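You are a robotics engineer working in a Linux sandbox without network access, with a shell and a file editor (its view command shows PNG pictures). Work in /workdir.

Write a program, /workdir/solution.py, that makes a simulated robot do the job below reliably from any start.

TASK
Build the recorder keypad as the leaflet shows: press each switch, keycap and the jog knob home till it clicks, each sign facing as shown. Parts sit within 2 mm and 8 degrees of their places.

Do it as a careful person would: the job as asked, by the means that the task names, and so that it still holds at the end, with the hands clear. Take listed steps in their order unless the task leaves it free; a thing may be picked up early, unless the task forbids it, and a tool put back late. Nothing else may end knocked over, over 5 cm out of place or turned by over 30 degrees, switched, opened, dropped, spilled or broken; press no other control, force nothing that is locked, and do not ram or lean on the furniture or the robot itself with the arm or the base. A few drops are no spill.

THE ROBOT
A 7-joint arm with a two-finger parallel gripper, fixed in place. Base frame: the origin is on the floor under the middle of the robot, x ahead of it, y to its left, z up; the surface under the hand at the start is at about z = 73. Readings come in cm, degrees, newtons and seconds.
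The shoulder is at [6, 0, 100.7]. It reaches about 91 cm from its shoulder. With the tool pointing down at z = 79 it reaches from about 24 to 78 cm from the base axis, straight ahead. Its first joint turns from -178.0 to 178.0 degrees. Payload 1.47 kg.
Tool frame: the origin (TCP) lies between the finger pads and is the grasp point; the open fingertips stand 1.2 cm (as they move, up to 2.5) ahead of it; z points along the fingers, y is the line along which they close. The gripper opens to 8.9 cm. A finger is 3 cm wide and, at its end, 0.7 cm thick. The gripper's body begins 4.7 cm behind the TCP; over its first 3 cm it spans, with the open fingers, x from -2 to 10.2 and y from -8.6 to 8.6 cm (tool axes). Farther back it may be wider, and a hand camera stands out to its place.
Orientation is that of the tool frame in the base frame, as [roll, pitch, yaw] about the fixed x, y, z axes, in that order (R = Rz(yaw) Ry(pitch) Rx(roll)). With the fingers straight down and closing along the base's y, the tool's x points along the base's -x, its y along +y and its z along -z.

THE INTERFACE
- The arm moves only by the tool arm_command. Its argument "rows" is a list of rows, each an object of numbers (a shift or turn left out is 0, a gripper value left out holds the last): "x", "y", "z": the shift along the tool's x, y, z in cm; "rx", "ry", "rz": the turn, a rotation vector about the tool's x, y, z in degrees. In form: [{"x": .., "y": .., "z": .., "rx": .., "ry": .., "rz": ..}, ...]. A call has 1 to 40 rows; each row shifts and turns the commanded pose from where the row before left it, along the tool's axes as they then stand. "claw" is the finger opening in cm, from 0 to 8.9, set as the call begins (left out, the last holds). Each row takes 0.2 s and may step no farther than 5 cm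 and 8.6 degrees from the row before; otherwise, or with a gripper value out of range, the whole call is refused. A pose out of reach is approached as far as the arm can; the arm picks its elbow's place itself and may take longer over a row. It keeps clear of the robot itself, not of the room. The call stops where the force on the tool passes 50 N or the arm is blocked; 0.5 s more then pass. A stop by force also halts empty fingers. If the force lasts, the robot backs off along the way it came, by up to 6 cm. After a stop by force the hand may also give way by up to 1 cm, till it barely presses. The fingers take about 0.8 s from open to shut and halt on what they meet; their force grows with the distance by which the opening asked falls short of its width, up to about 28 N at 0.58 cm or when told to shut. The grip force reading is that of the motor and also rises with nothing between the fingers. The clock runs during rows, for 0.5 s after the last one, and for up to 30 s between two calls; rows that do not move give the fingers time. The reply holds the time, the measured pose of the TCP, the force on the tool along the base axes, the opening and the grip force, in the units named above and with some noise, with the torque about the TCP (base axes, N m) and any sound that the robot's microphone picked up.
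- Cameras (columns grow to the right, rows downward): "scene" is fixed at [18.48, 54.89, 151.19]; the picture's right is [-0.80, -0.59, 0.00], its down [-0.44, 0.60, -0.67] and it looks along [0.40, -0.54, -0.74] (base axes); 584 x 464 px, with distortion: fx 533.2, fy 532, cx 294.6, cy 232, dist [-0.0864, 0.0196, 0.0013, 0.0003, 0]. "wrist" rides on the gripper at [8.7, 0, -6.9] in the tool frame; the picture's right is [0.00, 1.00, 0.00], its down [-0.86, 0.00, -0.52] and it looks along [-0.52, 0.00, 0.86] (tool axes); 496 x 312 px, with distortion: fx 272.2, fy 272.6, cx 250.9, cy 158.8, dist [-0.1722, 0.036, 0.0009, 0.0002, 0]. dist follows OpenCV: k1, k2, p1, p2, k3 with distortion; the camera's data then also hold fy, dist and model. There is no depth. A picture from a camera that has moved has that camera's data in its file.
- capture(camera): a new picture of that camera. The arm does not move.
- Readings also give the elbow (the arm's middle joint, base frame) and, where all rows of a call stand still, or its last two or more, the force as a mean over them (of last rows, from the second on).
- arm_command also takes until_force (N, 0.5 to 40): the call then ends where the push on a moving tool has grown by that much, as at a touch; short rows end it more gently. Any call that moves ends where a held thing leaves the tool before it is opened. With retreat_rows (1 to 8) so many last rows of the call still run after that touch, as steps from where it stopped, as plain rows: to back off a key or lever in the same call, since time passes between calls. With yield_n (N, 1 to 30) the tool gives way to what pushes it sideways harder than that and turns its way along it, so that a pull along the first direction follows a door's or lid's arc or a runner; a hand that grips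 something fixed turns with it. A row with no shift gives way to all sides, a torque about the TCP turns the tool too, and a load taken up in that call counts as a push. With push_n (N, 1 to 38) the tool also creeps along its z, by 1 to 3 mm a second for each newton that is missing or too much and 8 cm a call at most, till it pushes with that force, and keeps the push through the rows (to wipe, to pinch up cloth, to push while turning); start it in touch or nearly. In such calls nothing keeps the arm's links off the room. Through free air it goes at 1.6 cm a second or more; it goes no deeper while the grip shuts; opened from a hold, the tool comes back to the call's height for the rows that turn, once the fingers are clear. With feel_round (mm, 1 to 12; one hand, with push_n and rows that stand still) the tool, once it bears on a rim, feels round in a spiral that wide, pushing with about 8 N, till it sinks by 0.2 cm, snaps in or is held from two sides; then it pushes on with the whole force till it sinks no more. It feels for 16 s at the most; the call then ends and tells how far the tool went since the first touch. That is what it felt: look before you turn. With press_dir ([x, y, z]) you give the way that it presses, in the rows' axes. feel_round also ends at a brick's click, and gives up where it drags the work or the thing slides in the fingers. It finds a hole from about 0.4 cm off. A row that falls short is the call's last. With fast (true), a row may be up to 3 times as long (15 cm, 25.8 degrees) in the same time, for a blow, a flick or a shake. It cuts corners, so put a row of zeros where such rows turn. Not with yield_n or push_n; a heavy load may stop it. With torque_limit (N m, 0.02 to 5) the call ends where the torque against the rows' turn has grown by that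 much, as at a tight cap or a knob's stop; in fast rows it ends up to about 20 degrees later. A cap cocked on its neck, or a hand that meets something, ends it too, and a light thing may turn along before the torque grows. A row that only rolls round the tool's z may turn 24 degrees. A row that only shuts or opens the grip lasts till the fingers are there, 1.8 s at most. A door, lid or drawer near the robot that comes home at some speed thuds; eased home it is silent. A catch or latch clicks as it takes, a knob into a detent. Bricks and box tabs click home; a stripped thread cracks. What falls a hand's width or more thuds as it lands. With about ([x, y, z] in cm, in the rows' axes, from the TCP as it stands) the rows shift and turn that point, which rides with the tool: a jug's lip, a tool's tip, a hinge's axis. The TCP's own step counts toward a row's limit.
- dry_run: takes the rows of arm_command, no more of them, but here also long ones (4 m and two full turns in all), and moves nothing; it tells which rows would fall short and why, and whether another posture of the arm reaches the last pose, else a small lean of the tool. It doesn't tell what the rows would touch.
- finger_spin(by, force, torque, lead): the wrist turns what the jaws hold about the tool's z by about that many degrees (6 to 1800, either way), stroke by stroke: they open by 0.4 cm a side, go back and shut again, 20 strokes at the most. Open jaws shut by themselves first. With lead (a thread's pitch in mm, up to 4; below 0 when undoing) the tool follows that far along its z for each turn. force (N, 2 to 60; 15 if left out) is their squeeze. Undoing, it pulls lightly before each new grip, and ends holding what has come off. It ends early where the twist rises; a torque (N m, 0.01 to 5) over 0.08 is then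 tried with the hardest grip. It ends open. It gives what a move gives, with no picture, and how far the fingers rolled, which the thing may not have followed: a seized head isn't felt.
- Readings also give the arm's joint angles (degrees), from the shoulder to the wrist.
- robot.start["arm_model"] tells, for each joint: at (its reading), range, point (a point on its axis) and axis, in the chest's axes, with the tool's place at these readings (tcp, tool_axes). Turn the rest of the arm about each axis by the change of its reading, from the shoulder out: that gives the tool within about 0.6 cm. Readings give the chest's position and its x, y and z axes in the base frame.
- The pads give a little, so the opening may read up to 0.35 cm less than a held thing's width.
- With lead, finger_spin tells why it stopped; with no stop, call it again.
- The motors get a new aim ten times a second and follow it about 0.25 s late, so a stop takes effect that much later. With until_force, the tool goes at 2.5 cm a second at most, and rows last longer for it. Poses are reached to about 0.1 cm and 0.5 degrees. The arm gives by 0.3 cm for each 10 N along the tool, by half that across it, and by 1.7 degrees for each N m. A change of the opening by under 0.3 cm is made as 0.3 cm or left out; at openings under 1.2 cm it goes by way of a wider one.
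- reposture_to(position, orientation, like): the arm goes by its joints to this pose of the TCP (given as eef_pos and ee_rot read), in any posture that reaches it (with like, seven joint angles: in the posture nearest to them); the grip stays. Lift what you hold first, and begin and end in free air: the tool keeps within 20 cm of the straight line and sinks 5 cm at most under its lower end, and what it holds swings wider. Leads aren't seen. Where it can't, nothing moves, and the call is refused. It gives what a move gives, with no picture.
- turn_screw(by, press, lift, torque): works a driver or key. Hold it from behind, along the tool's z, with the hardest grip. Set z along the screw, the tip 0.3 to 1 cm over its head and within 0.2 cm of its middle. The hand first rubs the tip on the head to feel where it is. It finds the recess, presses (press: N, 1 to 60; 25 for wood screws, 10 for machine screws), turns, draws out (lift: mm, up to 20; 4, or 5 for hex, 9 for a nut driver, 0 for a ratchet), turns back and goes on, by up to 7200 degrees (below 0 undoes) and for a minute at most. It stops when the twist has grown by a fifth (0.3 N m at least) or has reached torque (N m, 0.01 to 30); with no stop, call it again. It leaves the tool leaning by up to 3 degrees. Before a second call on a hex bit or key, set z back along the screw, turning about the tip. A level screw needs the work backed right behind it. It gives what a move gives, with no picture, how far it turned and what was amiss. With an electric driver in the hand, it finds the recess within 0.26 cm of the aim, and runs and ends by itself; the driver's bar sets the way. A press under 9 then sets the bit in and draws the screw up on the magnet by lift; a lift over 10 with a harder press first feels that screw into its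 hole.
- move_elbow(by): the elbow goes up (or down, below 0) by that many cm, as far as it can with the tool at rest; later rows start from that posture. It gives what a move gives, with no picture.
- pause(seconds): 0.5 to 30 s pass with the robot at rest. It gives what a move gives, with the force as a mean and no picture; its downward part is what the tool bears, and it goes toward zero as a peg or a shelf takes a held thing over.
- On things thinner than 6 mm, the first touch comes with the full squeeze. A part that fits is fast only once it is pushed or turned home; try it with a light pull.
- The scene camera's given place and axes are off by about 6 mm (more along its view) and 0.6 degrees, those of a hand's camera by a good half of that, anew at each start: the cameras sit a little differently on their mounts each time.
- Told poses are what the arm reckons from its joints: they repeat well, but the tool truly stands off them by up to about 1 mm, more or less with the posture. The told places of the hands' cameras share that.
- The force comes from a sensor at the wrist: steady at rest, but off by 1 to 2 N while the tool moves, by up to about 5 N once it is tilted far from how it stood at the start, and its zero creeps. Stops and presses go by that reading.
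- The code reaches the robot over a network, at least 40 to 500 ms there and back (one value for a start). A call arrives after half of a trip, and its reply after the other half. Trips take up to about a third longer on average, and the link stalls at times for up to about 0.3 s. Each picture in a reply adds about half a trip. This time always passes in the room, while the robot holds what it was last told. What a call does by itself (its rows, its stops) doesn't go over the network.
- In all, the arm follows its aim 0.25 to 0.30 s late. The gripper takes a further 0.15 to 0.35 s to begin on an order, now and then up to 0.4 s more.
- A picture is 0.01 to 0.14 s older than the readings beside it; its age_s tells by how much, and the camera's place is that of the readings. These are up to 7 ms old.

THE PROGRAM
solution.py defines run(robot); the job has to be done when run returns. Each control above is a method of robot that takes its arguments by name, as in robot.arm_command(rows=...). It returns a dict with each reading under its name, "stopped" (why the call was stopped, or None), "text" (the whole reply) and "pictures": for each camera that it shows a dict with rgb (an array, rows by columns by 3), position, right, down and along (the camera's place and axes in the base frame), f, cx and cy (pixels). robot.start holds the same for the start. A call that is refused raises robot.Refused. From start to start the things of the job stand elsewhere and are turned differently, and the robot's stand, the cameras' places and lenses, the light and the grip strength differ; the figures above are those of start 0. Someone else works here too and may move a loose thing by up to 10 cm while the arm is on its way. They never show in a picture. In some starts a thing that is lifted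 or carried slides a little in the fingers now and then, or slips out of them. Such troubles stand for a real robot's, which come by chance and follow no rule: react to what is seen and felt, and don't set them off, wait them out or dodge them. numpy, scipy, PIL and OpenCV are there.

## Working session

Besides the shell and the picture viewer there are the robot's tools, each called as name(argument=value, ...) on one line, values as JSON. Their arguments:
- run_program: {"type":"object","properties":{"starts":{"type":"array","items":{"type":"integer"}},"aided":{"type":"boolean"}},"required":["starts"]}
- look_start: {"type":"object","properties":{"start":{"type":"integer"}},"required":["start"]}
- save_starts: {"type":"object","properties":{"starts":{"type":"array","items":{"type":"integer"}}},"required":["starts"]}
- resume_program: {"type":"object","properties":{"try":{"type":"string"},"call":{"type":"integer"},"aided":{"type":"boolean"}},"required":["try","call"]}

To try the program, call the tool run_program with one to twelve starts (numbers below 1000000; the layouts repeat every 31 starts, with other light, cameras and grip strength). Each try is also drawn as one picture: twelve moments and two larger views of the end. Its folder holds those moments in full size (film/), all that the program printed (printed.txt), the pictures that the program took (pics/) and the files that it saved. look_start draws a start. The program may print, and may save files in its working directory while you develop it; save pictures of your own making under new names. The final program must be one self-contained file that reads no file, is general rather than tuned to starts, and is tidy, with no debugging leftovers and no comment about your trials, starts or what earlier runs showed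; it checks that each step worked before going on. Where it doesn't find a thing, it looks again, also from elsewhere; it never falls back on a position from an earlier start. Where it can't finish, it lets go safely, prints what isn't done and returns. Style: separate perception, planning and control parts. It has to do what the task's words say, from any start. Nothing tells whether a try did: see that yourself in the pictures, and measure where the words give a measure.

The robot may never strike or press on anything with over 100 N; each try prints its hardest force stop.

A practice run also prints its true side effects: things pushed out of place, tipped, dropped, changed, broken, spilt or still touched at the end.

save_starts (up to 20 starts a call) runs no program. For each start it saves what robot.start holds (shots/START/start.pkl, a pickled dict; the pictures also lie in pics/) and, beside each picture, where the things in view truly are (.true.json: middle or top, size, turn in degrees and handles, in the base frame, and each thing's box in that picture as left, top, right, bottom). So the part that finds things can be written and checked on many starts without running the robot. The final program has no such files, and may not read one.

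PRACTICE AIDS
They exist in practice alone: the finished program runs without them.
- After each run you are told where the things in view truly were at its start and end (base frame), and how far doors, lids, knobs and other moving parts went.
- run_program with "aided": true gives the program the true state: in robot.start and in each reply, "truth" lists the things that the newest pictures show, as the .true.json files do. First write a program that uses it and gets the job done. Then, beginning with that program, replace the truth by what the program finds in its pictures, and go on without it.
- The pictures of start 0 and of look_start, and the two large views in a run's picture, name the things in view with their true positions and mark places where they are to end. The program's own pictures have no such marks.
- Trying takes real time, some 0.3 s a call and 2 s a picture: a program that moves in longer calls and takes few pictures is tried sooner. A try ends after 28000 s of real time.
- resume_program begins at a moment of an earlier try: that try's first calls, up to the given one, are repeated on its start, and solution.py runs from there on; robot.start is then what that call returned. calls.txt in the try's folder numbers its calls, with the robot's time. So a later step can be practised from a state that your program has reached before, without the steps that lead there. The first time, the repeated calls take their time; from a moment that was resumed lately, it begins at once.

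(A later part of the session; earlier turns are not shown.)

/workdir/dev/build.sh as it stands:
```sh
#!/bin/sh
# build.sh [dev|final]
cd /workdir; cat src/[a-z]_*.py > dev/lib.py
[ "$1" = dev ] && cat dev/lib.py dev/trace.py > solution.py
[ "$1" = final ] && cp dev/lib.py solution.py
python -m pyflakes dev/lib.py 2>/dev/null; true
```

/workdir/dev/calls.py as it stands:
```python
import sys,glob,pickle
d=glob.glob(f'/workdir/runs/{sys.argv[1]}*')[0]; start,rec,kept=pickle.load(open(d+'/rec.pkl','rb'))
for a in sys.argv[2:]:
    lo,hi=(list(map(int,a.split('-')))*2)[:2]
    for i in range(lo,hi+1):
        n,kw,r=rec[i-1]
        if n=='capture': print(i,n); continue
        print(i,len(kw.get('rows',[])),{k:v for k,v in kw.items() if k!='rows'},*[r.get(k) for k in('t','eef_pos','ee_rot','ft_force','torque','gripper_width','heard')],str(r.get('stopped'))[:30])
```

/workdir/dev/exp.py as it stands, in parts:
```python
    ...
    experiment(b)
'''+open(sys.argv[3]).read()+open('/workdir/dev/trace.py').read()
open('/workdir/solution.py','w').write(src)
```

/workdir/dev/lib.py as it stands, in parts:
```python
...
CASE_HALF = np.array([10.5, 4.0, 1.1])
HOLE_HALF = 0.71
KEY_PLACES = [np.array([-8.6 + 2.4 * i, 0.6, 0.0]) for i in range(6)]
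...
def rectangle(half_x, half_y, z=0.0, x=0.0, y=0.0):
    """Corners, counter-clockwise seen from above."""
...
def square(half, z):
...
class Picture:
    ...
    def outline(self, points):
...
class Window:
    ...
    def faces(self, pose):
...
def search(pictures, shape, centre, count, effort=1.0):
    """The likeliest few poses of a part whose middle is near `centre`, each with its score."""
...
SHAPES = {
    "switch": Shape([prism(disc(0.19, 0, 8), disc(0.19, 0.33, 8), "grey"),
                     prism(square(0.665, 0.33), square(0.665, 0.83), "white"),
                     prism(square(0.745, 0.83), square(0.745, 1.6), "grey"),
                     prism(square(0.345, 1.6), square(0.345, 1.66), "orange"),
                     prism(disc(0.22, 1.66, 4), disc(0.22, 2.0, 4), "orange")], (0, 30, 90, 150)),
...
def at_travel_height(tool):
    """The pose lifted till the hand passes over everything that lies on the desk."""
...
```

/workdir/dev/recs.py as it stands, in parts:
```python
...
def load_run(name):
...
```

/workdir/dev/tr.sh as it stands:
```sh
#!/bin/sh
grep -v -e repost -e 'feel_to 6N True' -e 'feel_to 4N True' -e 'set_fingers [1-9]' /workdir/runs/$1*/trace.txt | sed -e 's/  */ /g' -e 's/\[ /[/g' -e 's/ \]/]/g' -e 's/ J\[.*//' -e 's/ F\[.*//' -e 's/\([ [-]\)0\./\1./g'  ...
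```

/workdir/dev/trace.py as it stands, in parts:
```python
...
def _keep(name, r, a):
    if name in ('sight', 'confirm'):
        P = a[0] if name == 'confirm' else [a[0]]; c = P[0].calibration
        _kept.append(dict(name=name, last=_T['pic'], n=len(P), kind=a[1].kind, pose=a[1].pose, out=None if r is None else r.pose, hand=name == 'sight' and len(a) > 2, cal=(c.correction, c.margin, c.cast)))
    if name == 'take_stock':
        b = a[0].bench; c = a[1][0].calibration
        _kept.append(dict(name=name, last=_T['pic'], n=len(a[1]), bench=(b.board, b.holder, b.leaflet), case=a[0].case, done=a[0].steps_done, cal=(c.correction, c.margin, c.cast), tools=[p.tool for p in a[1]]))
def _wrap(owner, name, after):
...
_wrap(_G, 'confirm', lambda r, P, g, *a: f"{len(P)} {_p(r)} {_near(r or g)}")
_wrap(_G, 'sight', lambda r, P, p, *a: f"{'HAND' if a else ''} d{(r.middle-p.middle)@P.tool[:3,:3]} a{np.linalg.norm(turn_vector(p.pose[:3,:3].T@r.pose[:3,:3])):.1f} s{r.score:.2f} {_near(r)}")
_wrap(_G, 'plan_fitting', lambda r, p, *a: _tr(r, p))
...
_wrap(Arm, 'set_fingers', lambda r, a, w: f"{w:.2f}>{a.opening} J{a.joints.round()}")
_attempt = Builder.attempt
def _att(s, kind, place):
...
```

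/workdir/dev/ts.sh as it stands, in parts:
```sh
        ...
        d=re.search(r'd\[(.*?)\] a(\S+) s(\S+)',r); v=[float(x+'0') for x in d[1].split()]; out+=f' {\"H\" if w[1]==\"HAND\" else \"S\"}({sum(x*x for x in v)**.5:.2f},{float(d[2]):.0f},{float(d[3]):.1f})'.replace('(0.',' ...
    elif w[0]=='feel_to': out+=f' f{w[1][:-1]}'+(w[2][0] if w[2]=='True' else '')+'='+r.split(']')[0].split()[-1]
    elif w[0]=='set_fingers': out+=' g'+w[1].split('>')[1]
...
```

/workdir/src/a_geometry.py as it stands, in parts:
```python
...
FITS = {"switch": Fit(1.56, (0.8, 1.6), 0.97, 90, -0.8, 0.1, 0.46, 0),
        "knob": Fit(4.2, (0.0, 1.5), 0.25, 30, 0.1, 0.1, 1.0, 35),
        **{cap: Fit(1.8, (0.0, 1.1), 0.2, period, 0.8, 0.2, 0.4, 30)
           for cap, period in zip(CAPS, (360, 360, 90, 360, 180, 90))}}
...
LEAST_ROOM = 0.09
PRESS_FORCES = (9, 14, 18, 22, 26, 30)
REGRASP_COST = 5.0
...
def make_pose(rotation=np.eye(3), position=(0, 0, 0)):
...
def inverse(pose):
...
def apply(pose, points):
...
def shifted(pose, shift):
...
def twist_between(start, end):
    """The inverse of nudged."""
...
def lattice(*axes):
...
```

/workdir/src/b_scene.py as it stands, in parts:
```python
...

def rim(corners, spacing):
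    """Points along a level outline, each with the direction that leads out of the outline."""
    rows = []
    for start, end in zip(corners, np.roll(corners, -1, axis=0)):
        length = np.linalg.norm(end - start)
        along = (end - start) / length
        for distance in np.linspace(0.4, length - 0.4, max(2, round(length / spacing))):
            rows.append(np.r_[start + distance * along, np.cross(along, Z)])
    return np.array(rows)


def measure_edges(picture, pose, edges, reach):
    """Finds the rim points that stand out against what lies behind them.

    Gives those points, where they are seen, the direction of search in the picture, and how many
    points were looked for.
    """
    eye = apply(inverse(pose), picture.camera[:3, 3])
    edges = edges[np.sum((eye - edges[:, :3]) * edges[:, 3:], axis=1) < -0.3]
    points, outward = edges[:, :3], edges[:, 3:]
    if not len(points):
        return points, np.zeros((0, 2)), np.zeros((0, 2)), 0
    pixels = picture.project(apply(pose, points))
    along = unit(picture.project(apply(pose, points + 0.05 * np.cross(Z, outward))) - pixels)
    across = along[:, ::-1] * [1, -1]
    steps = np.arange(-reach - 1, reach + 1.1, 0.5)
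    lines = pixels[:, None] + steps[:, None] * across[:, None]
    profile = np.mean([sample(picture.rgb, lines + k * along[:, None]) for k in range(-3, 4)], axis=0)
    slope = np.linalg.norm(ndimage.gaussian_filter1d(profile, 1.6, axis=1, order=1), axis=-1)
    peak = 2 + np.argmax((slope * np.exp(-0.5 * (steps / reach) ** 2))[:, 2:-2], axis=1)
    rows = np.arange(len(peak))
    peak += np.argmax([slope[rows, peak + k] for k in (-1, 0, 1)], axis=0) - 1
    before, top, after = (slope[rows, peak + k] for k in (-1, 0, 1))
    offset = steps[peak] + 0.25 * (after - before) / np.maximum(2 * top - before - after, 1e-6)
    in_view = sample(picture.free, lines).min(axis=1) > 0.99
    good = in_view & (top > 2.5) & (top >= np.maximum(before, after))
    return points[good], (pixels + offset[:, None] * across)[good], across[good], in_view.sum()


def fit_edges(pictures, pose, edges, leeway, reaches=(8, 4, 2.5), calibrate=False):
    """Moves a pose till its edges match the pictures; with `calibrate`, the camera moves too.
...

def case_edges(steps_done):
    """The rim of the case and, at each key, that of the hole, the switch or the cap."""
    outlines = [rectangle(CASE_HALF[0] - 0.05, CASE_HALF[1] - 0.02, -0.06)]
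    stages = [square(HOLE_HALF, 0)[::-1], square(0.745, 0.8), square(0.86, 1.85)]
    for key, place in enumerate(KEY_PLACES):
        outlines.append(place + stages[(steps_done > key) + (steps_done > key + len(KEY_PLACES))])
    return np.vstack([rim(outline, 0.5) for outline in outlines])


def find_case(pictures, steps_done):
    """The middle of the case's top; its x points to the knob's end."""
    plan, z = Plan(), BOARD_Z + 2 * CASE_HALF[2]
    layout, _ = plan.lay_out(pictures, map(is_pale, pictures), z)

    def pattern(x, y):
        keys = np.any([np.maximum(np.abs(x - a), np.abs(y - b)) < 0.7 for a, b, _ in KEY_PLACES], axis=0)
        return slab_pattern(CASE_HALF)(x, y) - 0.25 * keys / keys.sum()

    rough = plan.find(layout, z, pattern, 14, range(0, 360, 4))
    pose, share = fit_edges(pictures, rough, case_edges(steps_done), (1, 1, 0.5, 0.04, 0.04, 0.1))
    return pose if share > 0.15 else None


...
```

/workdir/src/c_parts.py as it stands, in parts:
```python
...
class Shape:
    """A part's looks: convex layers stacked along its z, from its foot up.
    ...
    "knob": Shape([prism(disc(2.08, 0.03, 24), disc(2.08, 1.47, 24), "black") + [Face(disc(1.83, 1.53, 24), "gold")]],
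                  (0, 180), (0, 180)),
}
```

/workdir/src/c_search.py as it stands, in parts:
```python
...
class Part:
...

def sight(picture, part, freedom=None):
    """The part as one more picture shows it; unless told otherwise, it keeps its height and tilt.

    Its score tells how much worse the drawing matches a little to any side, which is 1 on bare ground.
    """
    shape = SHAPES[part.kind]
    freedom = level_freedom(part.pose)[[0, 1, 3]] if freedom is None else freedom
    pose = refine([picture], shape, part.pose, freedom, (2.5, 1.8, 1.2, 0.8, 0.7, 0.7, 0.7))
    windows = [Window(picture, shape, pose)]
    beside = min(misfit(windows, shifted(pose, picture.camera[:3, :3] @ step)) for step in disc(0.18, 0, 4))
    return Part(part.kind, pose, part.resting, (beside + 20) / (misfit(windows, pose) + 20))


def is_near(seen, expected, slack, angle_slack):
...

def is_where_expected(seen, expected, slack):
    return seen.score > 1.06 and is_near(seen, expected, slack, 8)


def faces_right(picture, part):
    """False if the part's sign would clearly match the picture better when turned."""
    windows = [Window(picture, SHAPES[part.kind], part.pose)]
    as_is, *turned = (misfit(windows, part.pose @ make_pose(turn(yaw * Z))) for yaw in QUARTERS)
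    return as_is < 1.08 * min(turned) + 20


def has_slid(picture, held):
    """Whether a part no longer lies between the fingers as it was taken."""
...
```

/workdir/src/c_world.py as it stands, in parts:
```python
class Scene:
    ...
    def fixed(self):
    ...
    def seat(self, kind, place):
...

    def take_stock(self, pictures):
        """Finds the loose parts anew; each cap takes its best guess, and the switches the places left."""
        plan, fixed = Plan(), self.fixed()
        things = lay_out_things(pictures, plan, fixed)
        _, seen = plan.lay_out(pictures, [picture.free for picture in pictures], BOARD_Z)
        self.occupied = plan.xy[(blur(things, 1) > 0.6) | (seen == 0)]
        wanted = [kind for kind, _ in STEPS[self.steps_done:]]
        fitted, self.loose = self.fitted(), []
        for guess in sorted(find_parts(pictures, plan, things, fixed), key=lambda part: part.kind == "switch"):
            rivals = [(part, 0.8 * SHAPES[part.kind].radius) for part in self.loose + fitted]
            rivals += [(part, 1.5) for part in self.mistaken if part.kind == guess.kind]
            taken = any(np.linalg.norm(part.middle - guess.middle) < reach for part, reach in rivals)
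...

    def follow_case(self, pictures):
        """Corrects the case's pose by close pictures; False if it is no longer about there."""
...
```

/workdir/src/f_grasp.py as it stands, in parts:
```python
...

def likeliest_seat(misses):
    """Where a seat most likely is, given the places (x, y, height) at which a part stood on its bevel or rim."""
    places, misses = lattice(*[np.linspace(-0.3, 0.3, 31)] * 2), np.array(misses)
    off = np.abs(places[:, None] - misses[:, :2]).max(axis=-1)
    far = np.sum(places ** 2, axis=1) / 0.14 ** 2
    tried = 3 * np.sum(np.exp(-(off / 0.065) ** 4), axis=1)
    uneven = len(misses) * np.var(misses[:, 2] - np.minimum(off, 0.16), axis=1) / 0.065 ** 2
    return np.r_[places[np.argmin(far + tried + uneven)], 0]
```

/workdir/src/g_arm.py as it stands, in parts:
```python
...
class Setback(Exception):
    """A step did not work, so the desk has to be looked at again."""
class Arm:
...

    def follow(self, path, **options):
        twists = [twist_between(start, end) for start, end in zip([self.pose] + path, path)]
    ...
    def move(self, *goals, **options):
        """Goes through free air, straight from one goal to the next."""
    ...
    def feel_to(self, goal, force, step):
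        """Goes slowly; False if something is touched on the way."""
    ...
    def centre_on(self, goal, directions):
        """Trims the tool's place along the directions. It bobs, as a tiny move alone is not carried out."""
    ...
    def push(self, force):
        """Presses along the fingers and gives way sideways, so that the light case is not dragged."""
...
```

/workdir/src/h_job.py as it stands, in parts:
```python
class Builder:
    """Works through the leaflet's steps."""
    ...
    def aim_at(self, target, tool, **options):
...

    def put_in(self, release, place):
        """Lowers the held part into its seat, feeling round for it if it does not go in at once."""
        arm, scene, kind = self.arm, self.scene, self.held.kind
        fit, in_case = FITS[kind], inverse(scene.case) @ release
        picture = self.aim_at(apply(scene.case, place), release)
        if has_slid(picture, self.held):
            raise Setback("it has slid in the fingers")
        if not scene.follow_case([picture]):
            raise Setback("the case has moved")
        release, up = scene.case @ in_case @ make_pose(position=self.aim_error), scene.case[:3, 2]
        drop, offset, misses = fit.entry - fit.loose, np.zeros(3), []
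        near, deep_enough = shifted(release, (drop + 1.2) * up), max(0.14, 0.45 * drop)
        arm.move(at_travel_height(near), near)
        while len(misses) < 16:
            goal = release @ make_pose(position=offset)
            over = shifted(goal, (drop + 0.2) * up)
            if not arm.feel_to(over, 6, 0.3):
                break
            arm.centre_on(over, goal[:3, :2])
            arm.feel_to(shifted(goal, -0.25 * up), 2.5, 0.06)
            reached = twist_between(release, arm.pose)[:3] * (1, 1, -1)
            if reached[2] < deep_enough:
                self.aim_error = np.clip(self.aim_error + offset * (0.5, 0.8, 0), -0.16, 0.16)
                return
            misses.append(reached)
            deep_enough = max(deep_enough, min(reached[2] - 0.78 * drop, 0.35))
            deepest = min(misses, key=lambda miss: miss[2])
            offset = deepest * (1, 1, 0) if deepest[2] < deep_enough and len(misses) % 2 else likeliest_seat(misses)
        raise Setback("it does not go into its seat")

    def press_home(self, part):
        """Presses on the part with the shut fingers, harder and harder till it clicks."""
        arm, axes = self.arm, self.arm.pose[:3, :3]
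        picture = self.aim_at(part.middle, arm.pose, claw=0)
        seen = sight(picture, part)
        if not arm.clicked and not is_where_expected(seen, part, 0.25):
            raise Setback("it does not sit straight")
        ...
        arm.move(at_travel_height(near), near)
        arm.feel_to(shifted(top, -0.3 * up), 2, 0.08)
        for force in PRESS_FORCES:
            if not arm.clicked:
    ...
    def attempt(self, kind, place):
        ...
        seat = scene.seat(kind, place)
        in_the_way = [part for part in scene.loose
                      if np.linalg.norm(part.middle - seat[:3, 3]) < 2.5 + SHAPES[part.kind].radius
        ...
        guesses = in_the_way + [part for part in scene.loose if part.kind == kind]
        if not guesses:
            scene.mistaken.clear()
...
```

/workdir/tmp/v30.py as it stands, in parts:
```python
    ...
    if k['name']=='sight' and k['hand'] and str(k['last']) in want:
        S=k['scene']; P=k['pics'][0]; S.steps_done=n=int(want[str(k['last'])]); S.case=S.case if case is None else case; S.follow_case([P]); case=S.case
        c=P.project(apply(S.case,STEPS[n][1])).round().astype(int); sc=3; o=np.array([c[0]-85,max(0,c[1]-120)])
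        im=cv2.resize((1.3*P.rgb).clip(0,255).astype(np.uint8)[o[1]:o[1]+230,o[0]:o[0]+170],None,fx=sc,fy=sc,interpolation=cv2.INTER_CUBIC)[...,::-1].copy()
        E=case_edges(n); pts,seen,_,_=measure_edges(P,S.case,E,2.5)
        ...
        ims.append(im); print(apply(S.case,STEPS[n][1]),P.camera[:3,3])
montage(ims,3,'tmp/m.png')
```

```bash
cd /workdir; python - <<'E'
p='/workdir/src/b_scene.py'; s=open(p).read()
s=s.replace('''def rim(corners, spacing):
    """Points along a level outline, each with the direction that leads out of the outline."""
    rows = []
    for start, end in zip(corners, np.roll(corners, -1, axis=0)):
        length = np.linalg.norm(end - start)
        along = (end - start) / length
        for distance in np.linspace(0.4, length - 0.4, max(2, round(length / spacing))):
            rows.append(np.r_[start + distance * along, np.cross(along, Z)])
''','''def rim(corners, spacing, undercut=0.02):
    """Points along a level outline, each with the direction in which the side below it faces."""
    rows = []
    for start, end in zip(corners, np.roll(corners, -1, axis=0)):
        length = np.linalg.norm(end - start)
        along, margin = (end - start) / length, min(0.4, length / 4)
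        for distance in np.linspace(margin, length - margin, max(3, round(length / spacing))):
            rows.append(np.r_[start + distance * along, np.cross(along, Z) - undercut * Z])
''')
s=s.replace("* edges[:, 3:], axis=1) < -0.3]","* edges[:, 3:], axis=1) < -0.6]")
a=s.index("def case_edges("); b=s.index("def find_case(")
s=s[:a]+'''def key_edges(steps_done):
    """At each key, the rim of the hole, of the switch's orange plate or of the cap."""
    stages = [(square(HOLE_HALF, 0)[::-1], 0.1), (square(0.345, 0.86), 1.0), (square(0.86, 1.85), 0.1)]
    keys = [stages[(steps_done > key) + (steps_done > key + len(KEY_PLACES))] for key in range(len(KEY_PLACES))]
    return np.vstack([rim(place + outline, 0.4, undercut) for place, (outline, undercut) in zip(KEY_PLACES, keys)])


def case_edges(steps_done):
    return np.vstack([rim(rectangle(CASE_HALF[0] - 0.05, CASE_HALF[1] - 0.02, -0.06), 0.5), key_edges(steps_done)])


'''+s[b:]
open(p,'w').write(s)
p='/workdir/src/c_world.py'; s=open(p).read()
s=s[:s.index("    def follow_case(")]+'''    def follow_case(self, picture, place):
        """Corrects the case's pose by a close picture of one of its places; False if it is no longer about there."""
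        pose, share = fit_edges([picture], self.case, case_edges(self.steps_done), (0.3, 0.3, 1e-4, 1e-5, 1e-5, 0.03))
        if share < 0.4:
            return False
        keys = key_edges(self.steps_done)
        nearest = keys[np.abs(keys[:, 0] - place[0] - 0.5) < 2.7]
        self.case, _ = fit_edges([picture], pose, nearest, (0.1, 0.1, 1e-4, 1e-5, 1e-5, 1e-5), (4, 2.5))
        return True


'''
open(p,'w').write(s)
p='/workdir/src/h_job.py'; s=open(p).read()
s=s.replace("scene.follow_case([picture])","scene.follow_case(picture, place)")
open(p,'w').write(s)
E
sh dev/build.sh dev; sed -i 's/S.follow_case(\[P\])/S.follow_case(P,STEPS[n][1])/; s/max(0,c\[1\]-120)/max(0,c[1]-60)/; s/o\[1\]+230/o[1]+120/; s/c\[0\]-85/c[0]-50/; s/o\[0\]+170/o[0]+100/; s/montage(ims,3/montage(ims,5/' tmp/v30.py;  python tmp/v30.py 022 20:0 28:1 55:1; cp tmp/m.png tmp/m1.png; python tmp/v30.py 021 20:0 30:2 64:5 72:6 77:7 82:8 87:9 92:10 97:11 102:12; python dev/mont.py 1 1 tmp/m1.png tmp/m.png
```

```text
[39.26 -0.47 75.25] [43.38 -0.68 89.59]
[41.65 -0.68 75.4 ] [43.97 -0.64 89.69]
[41.6  -0.69 75.39] [43.98 -0.89 89.72]
[59.69 20.89 76.04] [59.51 23.84 89.06]
[59.7  16.1  76.03] [59.49 19.17 89.06]
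[59.7   8.9  76.02] [59.62 11.91 88.92]
[59.67 20.86 76.04] [59.89 17.96 89.01]
[59.69 18.49 76.04] [59.6  21.42 88.91]
[59.72 16.12 76.03] [59.77 19.05 88.98]
[59.71 13.63 76.03] [59.74 10.69 89.01]
[59.69 11.29 76.03] [59.71 14.16 89.06]
[59.72  8.87 76.02] [59.81 11.88 89.04]
[59.32  4.66 76.01] [59.31  7.62 88.93]
```

View /workdir/tmp/m.png

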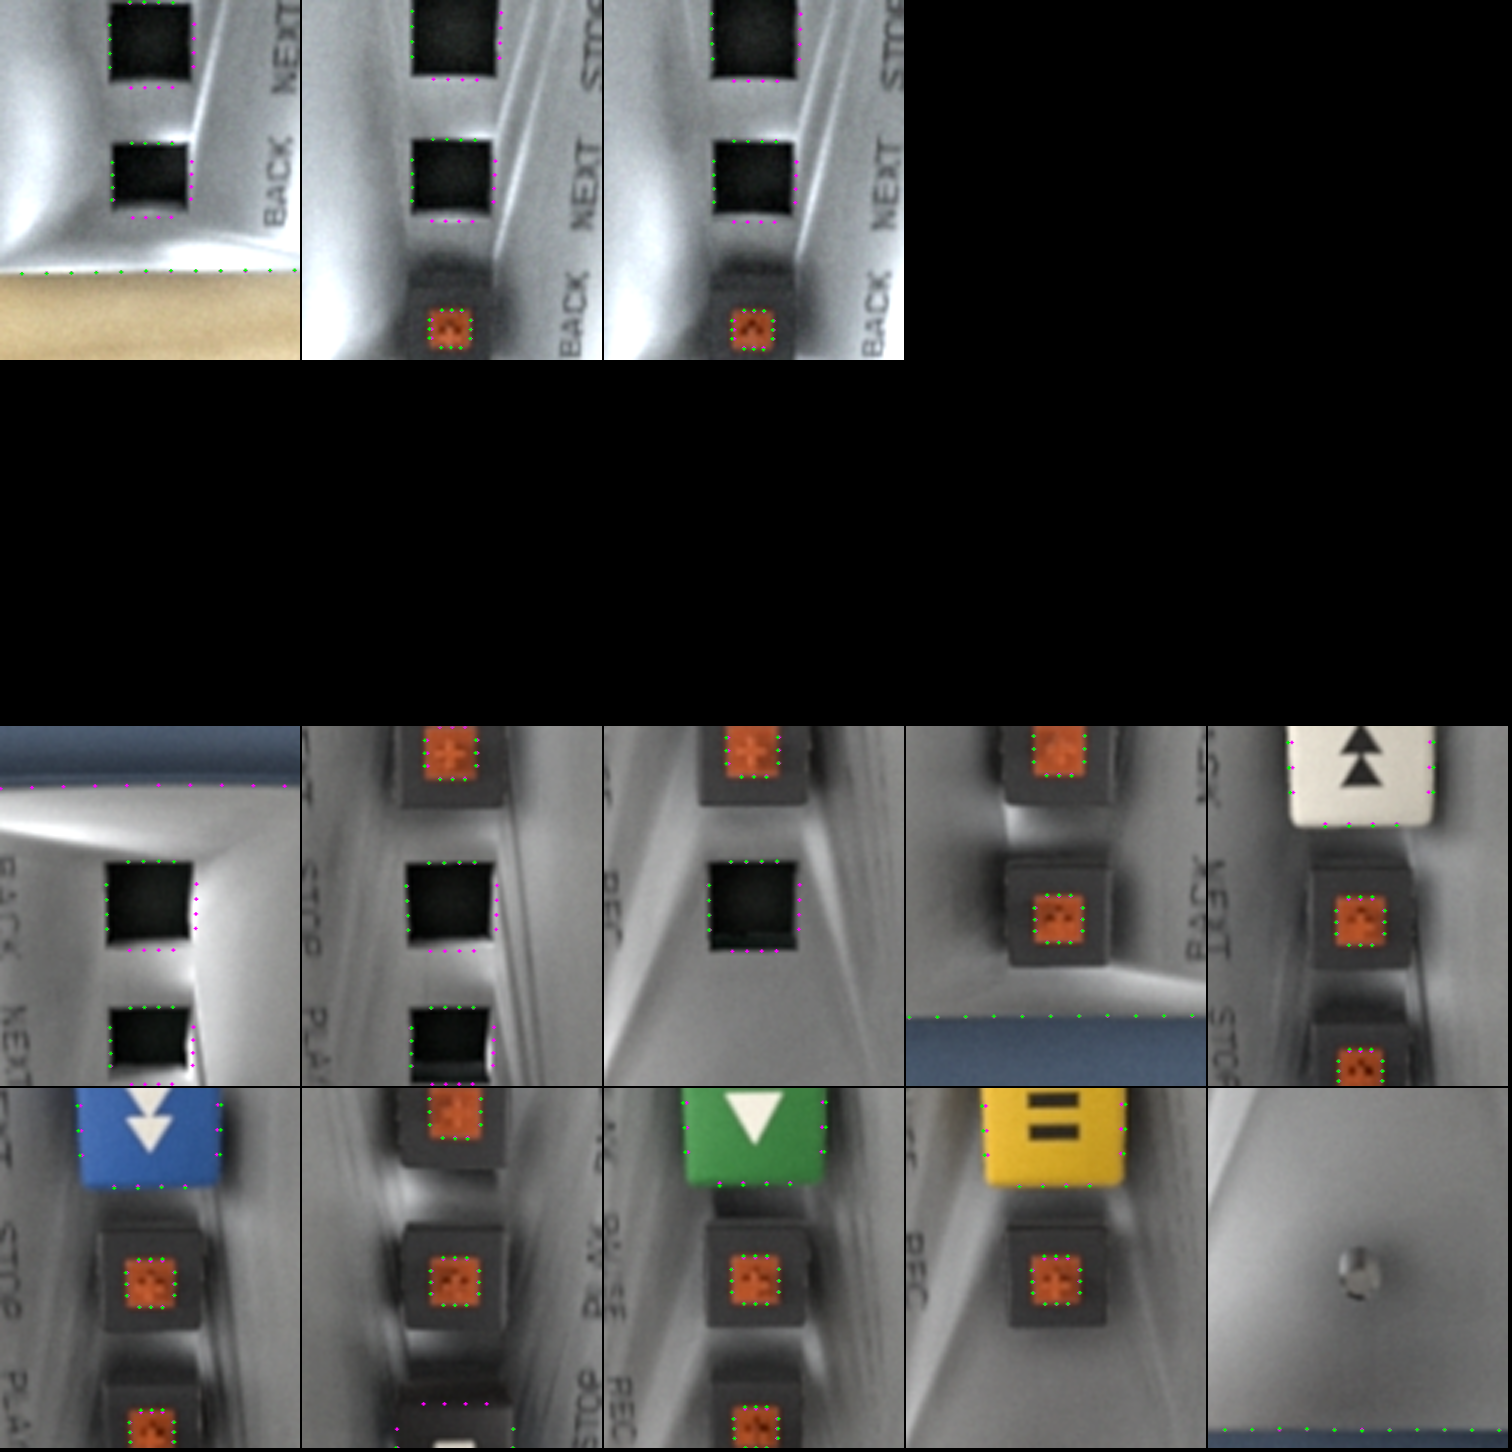

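```bash
cd /workdir; python - <<'E'
p='/workdir/src/b_scene.py'; s=open(p).read()
s=s.replace("(square(HOLE_HALF, 0)[::-1], 0.1)","(square(HOLE_HALF, 0)[::-1], 0.12)").replace("(square(0.86, 1.85), 0.1)]","(square(0.875, 1.85), 0.1)]")
open(p,'w').write(s)
p='/workdir/src/f_grasp.py'; s=open(p).read()
s=s[:s.index("def likeliest_seat")]+'''def likeliest_seat(misses):
    """Where a seat most likely is, counted from where it was seen, given the places at which it was missed."""
    places = lattice(*[np.linspace(-0.3, 0.3, 31)] * 2, [0])
    off = np.abs(places[:, None] - misses)[..., :2].max(axis=-1)
    return places[np.argmin(np.sum(places ** 2, axis=1) / 0.2 ** 2 + 2 * np.exp(-(off / 0.1) ** 4).sum(axis=1))]


'''
open(p,'w').write(s)
p='/workdir/src/c_search.py'; s=open(p).read()
a=s.index("def is_where_expected"); b=s.index("def faces_right")
s=s[:a]+'''def is_where_expected(seen, expected, slack):
    return seen.score > 1.04 and is_near(seen, expected, slack, 8)


'''+s[b:]
open(p,'w').write(s)
p='/workdir/src/c_world.py'; s=open(p).read()
s=s.replace('''    def take_stock(''','''    def in_the_way(self, place):
        """The loose parts that lie on the case at or near one of its places."""
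        on_case = [part for part in self.loose if apply(inverse(self.case), part.middle)[2] > -0.4
                   and self.fixed()["case"].distance(part.middle) < 3.5]
        return [part for part in on_case
                if np.linalg.norm((part.middle - apply(self.case, place))[:2]) < 3 + SHAPES[part.kind].radius]

    def take_stock(''')
open(p,'w').write(s)
p='/workdir/src/h_job.py'; s=open(p).read()
a=s.index("    def put_in("); b=s.index("    def press_home(")
s=s[:a]+'''    def put_in(self, release, place):
        """Checks the held part and the case in one picture, and lowers the part into its seat."""
        scene, in_case = self.scene, inverse(self.scene.case) @ release
        picture = self.aim_at(apply(scene.case, place), release)
        if has_slid(picture, self.held):
            raise Setback("it has slid in the fingers")
        if not scene.follow_case(picture, place):
            raise Setback("the case has moved")
        offset = self.feel_for_seat(scene.case @ in_case @ make_pose(position=self.aim_error))
        self.aim_error = np.clip(self.aim_error + offset * (0.3, 0.7, 0), -0.15, 0.15)

    def feel_for_seat(self, release):
        """Sets the held part down at one spot after another till it sinks in; gives that spot's offset."""
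        arm, fit, up = self.arm, FITS[self.held.kind], -release[:3, 2]
        drop, offset, misses = fit.entry - fit.loose, np.zeros(3), []
        near, deep_enough = shifted(release, (drop + 1.2) * up), max(0.12, 0.45 * drop)
        arm.move(at_travel_height(near), near)
        while len(misses) < PROBES:
            goal = release @ make_pose(position=offset)
            over = shifted(goal, (drop + 0.3) * up)
            if not arm.feel_to(over, 6, 0.3) and not misses:
                break
            arm.centre_on(over, goal[:3, :2])
            arm.feel_to(shifted(goal, -0.25 * up), 2.5, 0.06)
            if arm.offset_from(release)[2] > deep_enough:
                arm.push(SEATING_FORCE)
            if (reached := arm.offset_from(release))[2] < deep_enough or arm.clicked:
                return offset
            misses.append(reached)
            deep_enough = max(deep_enough, min(reached[2] - 0.75 * drop, 0.35))
            deepest = min(misses, key=lambda miss: miss[2])
            offset = deepest * (1, 1, 0) if deepest[2] < deep_enough and len(misses) % 2 else likeliest_seat(misses)
        raise Setback("it does not go into its seat")

'''+s[b:]
s=s.replace('''        seen = sight(picture, part)
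        if not arm.clicked and not is_w''','''        seen = sight(picture, part, np.eye(6)[:2])
        if not arm.clicked and not is_w''')
s=s.replace('''        arm.feel_to(shifted(top, -0.3 * up), 2, 0.08)
''','''        if arm.feel_to(shifted(top, -0.5 * up), 2, 0.08):
            raise Setback("it is no longer in its seat")
''')
a=s.index("        in_the_way = [part for"); b=s.index("        if not guesses:")
s=s[:a]+'''        guesses = scene.in_the_way(place) + [part for part in scene.loose if part.kind == kind]
'''+s[b:]
open(p,'w').write(s)
p='/workdir/src/g_arm.py'; s=open(p).read()
s=s.replace('''    def follow(self''','''    def offset_from(self, pose):
        """Where the tool stands along another pose's x and y, and how far short of it."""
        return twist_between(pose, self.pose)[:3] * (1, 1, -1)

    def follow(self''')
open(p,'w').write(s)
p='/workdir/src/a_geometry.py'; s=open(p).read()
s=s.replace("PRESS_FORCES =","PROBES = 14\nSEATING_FORCE = 7\nPRESS_FORCES =")
open(p,'w').write(s)
E
cat >> dev/trace.py <<'E'
E
python - <<'E'
p='/workdir/dev/trace.py'; s=open(p).read()
s=s.replace("_attempt = Builder.attempt","_wrap(Arm, 'offset_from', lambda r, a, p: f'{r}')\n_attempt = Builder.attempt")
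open(p,'w').write(s)
p='/workdir/dev/ts.sh'; s=open(p).read()
s=s.replace("    elif w[0]=='feel_to': out","    elif w[0]=='offset_from': v=[round(100*float(x+'0')) for x in re.search(r'\\[(.*?)\\]',r)[1].split()]; v=' <%d,%d,%d>'%tuple(v); out+=v*(not out.endswith(v))\n    elif w[:2]==['feel_to','2.5N']: pass\n    elif w[0]=='feel_to': out")
open(p,'w').write(s)
E
sh dev/build.sh dev
```

```text
(no output)
```

run_program(starts=[84], aided=true)

```text
start 84: the program ran to its end; ended at 1177 s after 656 calls; force stops 0; side effects: none; picture: runs/024_start84/film.png
truly, at the start (base frame, cm): keypad case middle [47.8, -1.8, 75.2], turned -4.0 degrees; key switch middle [73.5, 33.2, 74.0], turned -112.0 degrees; key switch middle [66.5, 26.1, 74.8], turned 63.0 degrees; key switch middle [74.7, 3.3, 74.0], turned 126.0 degrees; key switch middle [76.1, -8.0, 73.9], turned 149.0 degrees; key switch middle [74.8, 17.4, 74.0], turned -41.0 degrees; key switch middle [66.6, -3.0, 74.8], turned 162.0 degrees; white keycap middle [74.5, 11.1, 73.5], turned -118.0 degrees; blue keycap middle [56.0, 35.6, 74.3], turned 178.0 degrees; black keycap middle [62.0, 35.8, 74.3], turned -82.0 degrees; green keycap middle [51.3, -15.0, 74.3], turned 68.0 degrees; yellow keycap middle [74.0, 21.8, 73.5], turned 137.0 degrees; red keycap middle [67.8, -9.9, 74.3], turned -149.0 degrees; jog knob middle [46.3, 36.6, 74.2], turned 86.0 degrees; blue work board middle [60.0, 12.3, 73.4], turned -90.0 degrees; switch holder middle [68.5, 12.3, 74.4], turned -90.0 degrees
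truly, at the end (base frame, cm): keypad case middle [47.9, -1.8, 75.2], turned -5.0 degrees; key switch middle [39.4, -0.5, 75.8], turned 176.0 degrees; key switch middle [48.9, -1.3, 76.0], turned -95.0 degrees; key switch middle [41.8, -0.7, 75.8], turned -4.0 degrees; key switch middle [51.3, -1.5, 76.1], turned -5.0 degrees; key switch middle [44.1, -0.9, 75.9], turned 175.0 degrees; key switch middle [46.5, -1.1, 76.0], turned 175.0 degrees; white keycap middle [39.3, -0.5, 77.0], turned -4.0 degrees; blue keycap middle [41.7, -0.7, 77.0], turned -4.0 degrees; black keycap middle [44.1, -0.9, 77.1], turned -94.0 degrees; green keycap middle [46.5, -1.1, 77.2], turned -4.0 degrees; yellow keycap middle [48.9, -1.3, 77.2], turned -5.0 degrees; red keycap middle [51.3, -1.5, 77.3], turned 176.0 degrees; jog knob middle [55.5, -2.2, 76.8], turned 2.0 degrees; blue work board middle [60.0, 12.3, 73.4], turned -90.0 degrees; switch holder middle [68.5, 12.3, 74.4], turned -90.0 degrees
switch 2: it does not sit straight; looking again
switch 5: it does not sit straight; looking again
switch 6: the fingers met something on their way down; looking again
The keypad is built: all 13 parts clicked home.
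```

```bash
cd /workdir; sh dev/ts.sh 024
```

```text
 stock kno11.8 whi10.3 gre9.8 bla9.3 yel9.3 blu9.0 red8.4 swi6.2 swi6.1 swi4.9 swi4.7 swi4.6 swi3.5 7s
34 50s p16 swi1: C2(T0r s5.8)T0 sta(h-22>-73 20>20 o2.46) S(.02,2,1.7) g1.56 f2=-.47
50 93s p19 swi1: C2(T0r s5.8)T0 fit(h17>-4 0>4 o2.46) S(.04,1,2.8) g1.6 H(.07,3,1.3) case.73 case.80 <6,2,12> H(.11,0,1.2) f2=-.4 snap@18
79 142s p24 swi2: C2(T0r s4.8)T0 fit(h126>-4 0>4 o2.46) S(.10,1,2.6) g1.56 H(.05,4,1.2) case.72 case1.00 <2,0,51> <2,-1,50> <-12,-1,53> <-10,-2,52> <5,16,44> <15,8,12> H(.06,0,0.8) SETBACK it does not sit straight stock whi10.5 yel9.5 blu9.3 gre9.3 bla9.0 red8.9 swi5.4 swi4.5 swi4.1 swi3.9 swi2.5 swi0.7 swi0.7 10s
129 219s p37 swi2: C2(T0r s1.3)T3 fit(h-3>-4 0>4 o2.46) S(.03,5,1.3) g1.56 H(.04,6,1.5) case.75 case1.00 <0,-4,23> <-6,-2,1> H(.09,0,1.3) f2=-.5 snap@14
158 280s p42 swi3: C2(T0r s5.3)T0 fit(h139>-4 0>4 o2.46) S(.08,0,2.1) g1.56 H(.00,3,1.1) case.76 case1.00 <2,0,27> <6,1,9> H(.10,0,1.1) f2=-.41 snap@14
190 339s p47 swi4: C2(T0r s6.4)T0 fit(h-18>-4 0>4 o2.46) S(.02,1,2.7) g1.6 H(.09,6,1.1) case.63 case.95 <-1,-2,10> H(.07,0,1.1) f2=-.41 snap@18
217 385s p52 swi5: C2(T0r s5.5)T0 fit(h154>-4 0>4 o2.46) S(.06,0,1.8) g1.56 H(.12,4,1.2) case.73 case.95 <6,-3,21> <18,-4,-6> H(.07,0,0.8) SETBACK it does not sit straight stock kno28.2 yel9.8 gre9.3 red9.1 bla9.0 blu8.9 whi7.9 swi3.9 swi2.9 7s
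262 457s p65 swi5: C2(None)T3 C3(T0r s1.9)T3 fit(h-5>-5 0>4 o2.46) S(.03,1,1.1) g1.56 H(.02,7,1.1) case.77 case1.00 <4,-1,8> H(.08,0,1.2) f2=-.39 snap@14
289 513s p71 swi6: C3(T150r s5.0)T150 sta(h-121>-76 10>10 o2.46) S(.04,0,1.8) f4=-.47 SETBACK the fingers met something on their way down stock kno23.6 whi10.6 gre9.5 yel9.4 blu9.2 bla9.0 red8.8 swi3.8 7s
330 580s p89 swi6: C3(T150r s5.0)T150 sta(h60>94 10>10 o2.46) S(.01,0,1.7) g1.6 f2=-.34
349 624s p93 swi6: C3(T150r s7.2)T150 sta(h-83>97 60>30 o2.46) sta(h-73>97 60>30 o2.46) sta(h-83>97 60>30 o2.46) sta(h94>97 10>50 o2.46) S(.04,0,3.1) g1.6 f2=-.46
367 654s p97 swi6: C3(T90r s6.9)T90 sta(h-85>94 60>30 o2.46) S(.05,0,2.2) g1.56 f2=-.61
385 693s p101 swi6: C2(T0r s6.0)T0 fit(h5>-4 0>4 o2.46) S(.01,1,2.7) g1.56 H(.04,4,1.0) case.69 case.55 <1,-6,-14> H(.08,0,1.4) f2=-.54 snap@14
416 744s p106 whi: C2(T0r s10.3)T0 fit(h-119>-4 0>4 o2.70) S(.01,2,2.1) g1.8 H(.02,6,1.0) case.82 case1.00 <0,0,4> H(.09,0,1.6) f2=-.43 snap@18
443 795s p111 blu: C2(T0r s9.8)T0 fit(h178>-4 0>4 o2.70) S(.10,1,2.0) g1.8 H(.05,4,1.1) case.70 case1.00 <-2,0,29> <-1,0,29> <7,-1,7> H(.09,0,1.8) f2=-.37 snap@18
479 859s p116 bla: C2(T0r s10.3)T0 fit(h8>-4 0>4 o2.70) S(.03,0,2.7) g1.8 H(.03,4,1.3) case.64 case1.00 <4,-3,3> H(.05,0,1.6) f2=-.43 snap@18
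505 906s p121 gre: C2(T0r s10.0)T0 fit(h68>-4 0>4 o2.70) S(.05,0,2.8) g1.8 H(.09,4,1.1) case.59 case1.00 <-1,-4,-3> H(.12,0,1.4) f2=-.48 snap@18
534 954s p126 yel: C2(T0r s9.7)T0 sta(h137>94 10>10 o2.70) S(.05,1,1.6) g1.8 f2=-.58
552 990s p129 yel: C2(T0r s9.6)T0 fit(h95>-4 0>4 o2.70) S(.05,0,1.8) g1.8 H(.02,7,1.0) case.72 case1.00 <0,-2,3> H(.08,0,1.4) f2=-.4 snap@18
579 1036s p134 red: C2(T0r s9.5)T0 fit(h31>-5 0>4 o2.70) S(.01,1,3.2) g1.8 H(.00,6,1.2) case.71 case.70 <6,-2,-7> H(.14,0,1.5) f2=-.43 snap@18
606 1082s p139 jog: C3(T14 s17.4)T12 sta(h173>100 10>3 o5.10) S(.03,1,2.3) g4.22 f2=-.56
626 1123s p143 jog: C2(T0r s24.7)T0 fit(h6>-5 0>4 o5.10) S(.03,2,2.9) g4.15 H(.07,1,1.0) case.55 case.00 <-5,-2,52> <-22,-4,-6> H(.15,0,1.6) f2=-.32 snap@18
```

```bash
cd /workdir; python - <<'E'
p='/workdir/src/c_parts.py'; s=open(p).read()
s=s.replace('''                  (0, 180), (0, 180)),
}
''','''                  (0, 180), (0, 180)),
}
# On the grey case, only its orange top tells where a switch is.
SEATED_SHAPES = dict(SHAPES, switch=Shape(SHAPES["switch"].layers[3:], (0,)))
''')
open(p,'w').write(s)
p='/workdir/src/c_search.py'; s=open(p).read()
s=s.replace("def sight(picture, part, freedom=None):","def sight(picture, part, freedom=None, shapes=SHAPES):")
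s=s.replace('''    shape = SHAPES[part.kind]
    freedom = level''','''    shape = shapes[part.kind]
    freedom = level''')
open(p,'w').write(s)
p='/workdir/src/h_job.py'; s=open(p).read()
s=s.replace("sight(picture, part, np.eye(6)[:2])","sight(picture, part, np.eye(6)[:2], SEATED_SHAPES)")
open(p,'w').write(s)
p='/workdir/src/c_world.py'; s=open(p).read()
s=s[:s.index("        pose, share = fit_edges([picture]")]+'''        pose, share = fit_edges([picture], self.case, case_edges(self.steps_done), (0.3, 0.3, 1e-4, 1e-5, 1e-5, 0.03))
        keys = key_edges(self.steps_done)
        nearest = keys[np.abs(keys[:, 0] - place[0] - 0.5) < 2.7]
        pose, key_share = fit_edges([picture], pose, nearest, (0.1, 0.1, 1e-4, 1e-5, 1e-5, 1e-5), (4, 2.5))
        is_there = share > 0.28 and (key_share > 0.25 or not len(nearest))
        if is_there:
            self.case = pose
        return is_there


'''
open(p,'w').write(s)
p='/workdir/dev/trace.py'; s=open(p).read()
s=s.replace("hand=name == 'sight' and len(a) > 2","hand=name == 'sight' and len(a) == 3, seated=len(a) == 4").replace("'HAND' if a else ''","'HAND' if len(a)==1 else ''")
open(p,'w').write(s)
E
sh dev/build.sh dev; cat > tmp/v32.py <<'E'
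import sys; sys.path[:0]=['/workdir/dev']
from recs import *
for run in sys.argv[1:]:
  out=[]
  for k in load_run(run)[2]:
    if k['name']=='sight' and k['kind']=='switch' and k['scene'].fixed()['case'].distance(k['pose'][:3,3])<0:
        p=Part('switch',k['pose']); r=sight(k['pics'][0],p,np.eye(6)[:2],SEATED_SHAPES)
        q=Part('switch',shifted(k['pose'],k['scene'].case[:3,1]*1.5)); r2=sight(k['pics'][0],q,np.eye(6)[:2],SEATED_SHAPES)
        out.append(f"{np.linalg.norm(r.middle-p.middle):.2f}/{r.score:.1f}({np.linalg.norm(r2.middle-q.middle):.1f}/{r2.score:.2f})")
  print(*out)
E
python tmp/v32.py 018 021 022 024; python dev/calls.py 024 297-302; grep -e 'confirm 3' -e plan_sta runs/024*/trace.txt | grep -A1 T150r | head -5| sed 's/  */ /g'; ls runs/024*/pics/*_wrist.png | sed -n '76p;88p' | xargs python dev/mont.py 2 1.3
```

```text
0.07/1.4(0.1/1.01) 0.08/1.4(0.1/0.99) 0.09/1.4(0.1/0.99) 0.08/1.4(0.0/0.95) 0.09/1.5(0.1/0.98)
0.07/1.4(0.0/0.99) 0.07/1.4(0.0/1.00) 0.04/1.4(0.1/1.00) 0.04/1.4(0.2/0.95) 0.04/1.4(0.1/0.96) 0.07/1.7(0.1/1.01)
0.11/1.1(0.1/0.99) 0.11/1.3(0.0/0.90)
0.11/1.1(0.0/1.00) 0.17/1.3(0.1/0.92) 0.04/1.3(0.1/0.88) 0.10/1.3(0.1/0.94) 0.14/1.2(0.1/0.96) 0.08/1.2(0.2/0.97) 0.21/1.2(0.0/0.95) 0.03/1.1(0.0/0.96) 0.09/1.2(0.1/0.90) 0.09/1.3(0.1/1.00)
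297 capture
298 7 {} 530.8 [75.77, -8.35, 78.04] [-179.8, 10.1, -120.8] [0.5, -0.4, 0.4] [0.05, 0.1, 0.02] 2.48 None None
299 8 {'until_force': 4} 533.4 [75.85, -8.38, 76.43] [-179.9, 10.1, -120.8] [-0.4, -0.2, 0.3] [0.03, 0.01, 0.01] 2.48 None stopped in row 8: the force on
300 4 {} 535.0 [75.82, -8.33, 82.45] [-179.8, 10.0, -120.8] [0.3, -0.7, 0.0] [0.1, 0.06, 0.01] 2.48 None None
301 10 {'claw': 0} 538.0 [61.94, -20.55, 88.45] [180.0, -30.8, -90.0] [0.1, -0.8, 0.0] [0.1, 0.05, 0.0] 0.0 None None
302 capture
[295 522s p74] confirm 3 switch[76.13 -7.8 73.92] y-121 T150r s5.0 | err[0.03 0.2 0.02] y149 T150 [72.7, 75.2] 
[295 522s p74] plan_staging h-121>-76 lean10>10 w1.56 o2.46 in[0.01 0. 1.17] T>150 at[57.52 7.48] 
[336 597s p92] confirm 3 switch[76.11 -7.78 73.9 ] y60 T150r s5.0 | err[ 0.01 0.22 -0. ] y149 T150 [72.7, 75.2] 
[336 597s p92] plan_staging h60>94 lean10>10 w1.56 o2.46 in[-0.01 0. 1.17] T>150 at[57.4 7.46] 
[355 630s p96] confirm 3 switch[57.28 8.1 74.79] y-176 T150r s7.2 | err[-0.02 0.2 0.09] y-176 T150 [73.5, 76.0] 
```

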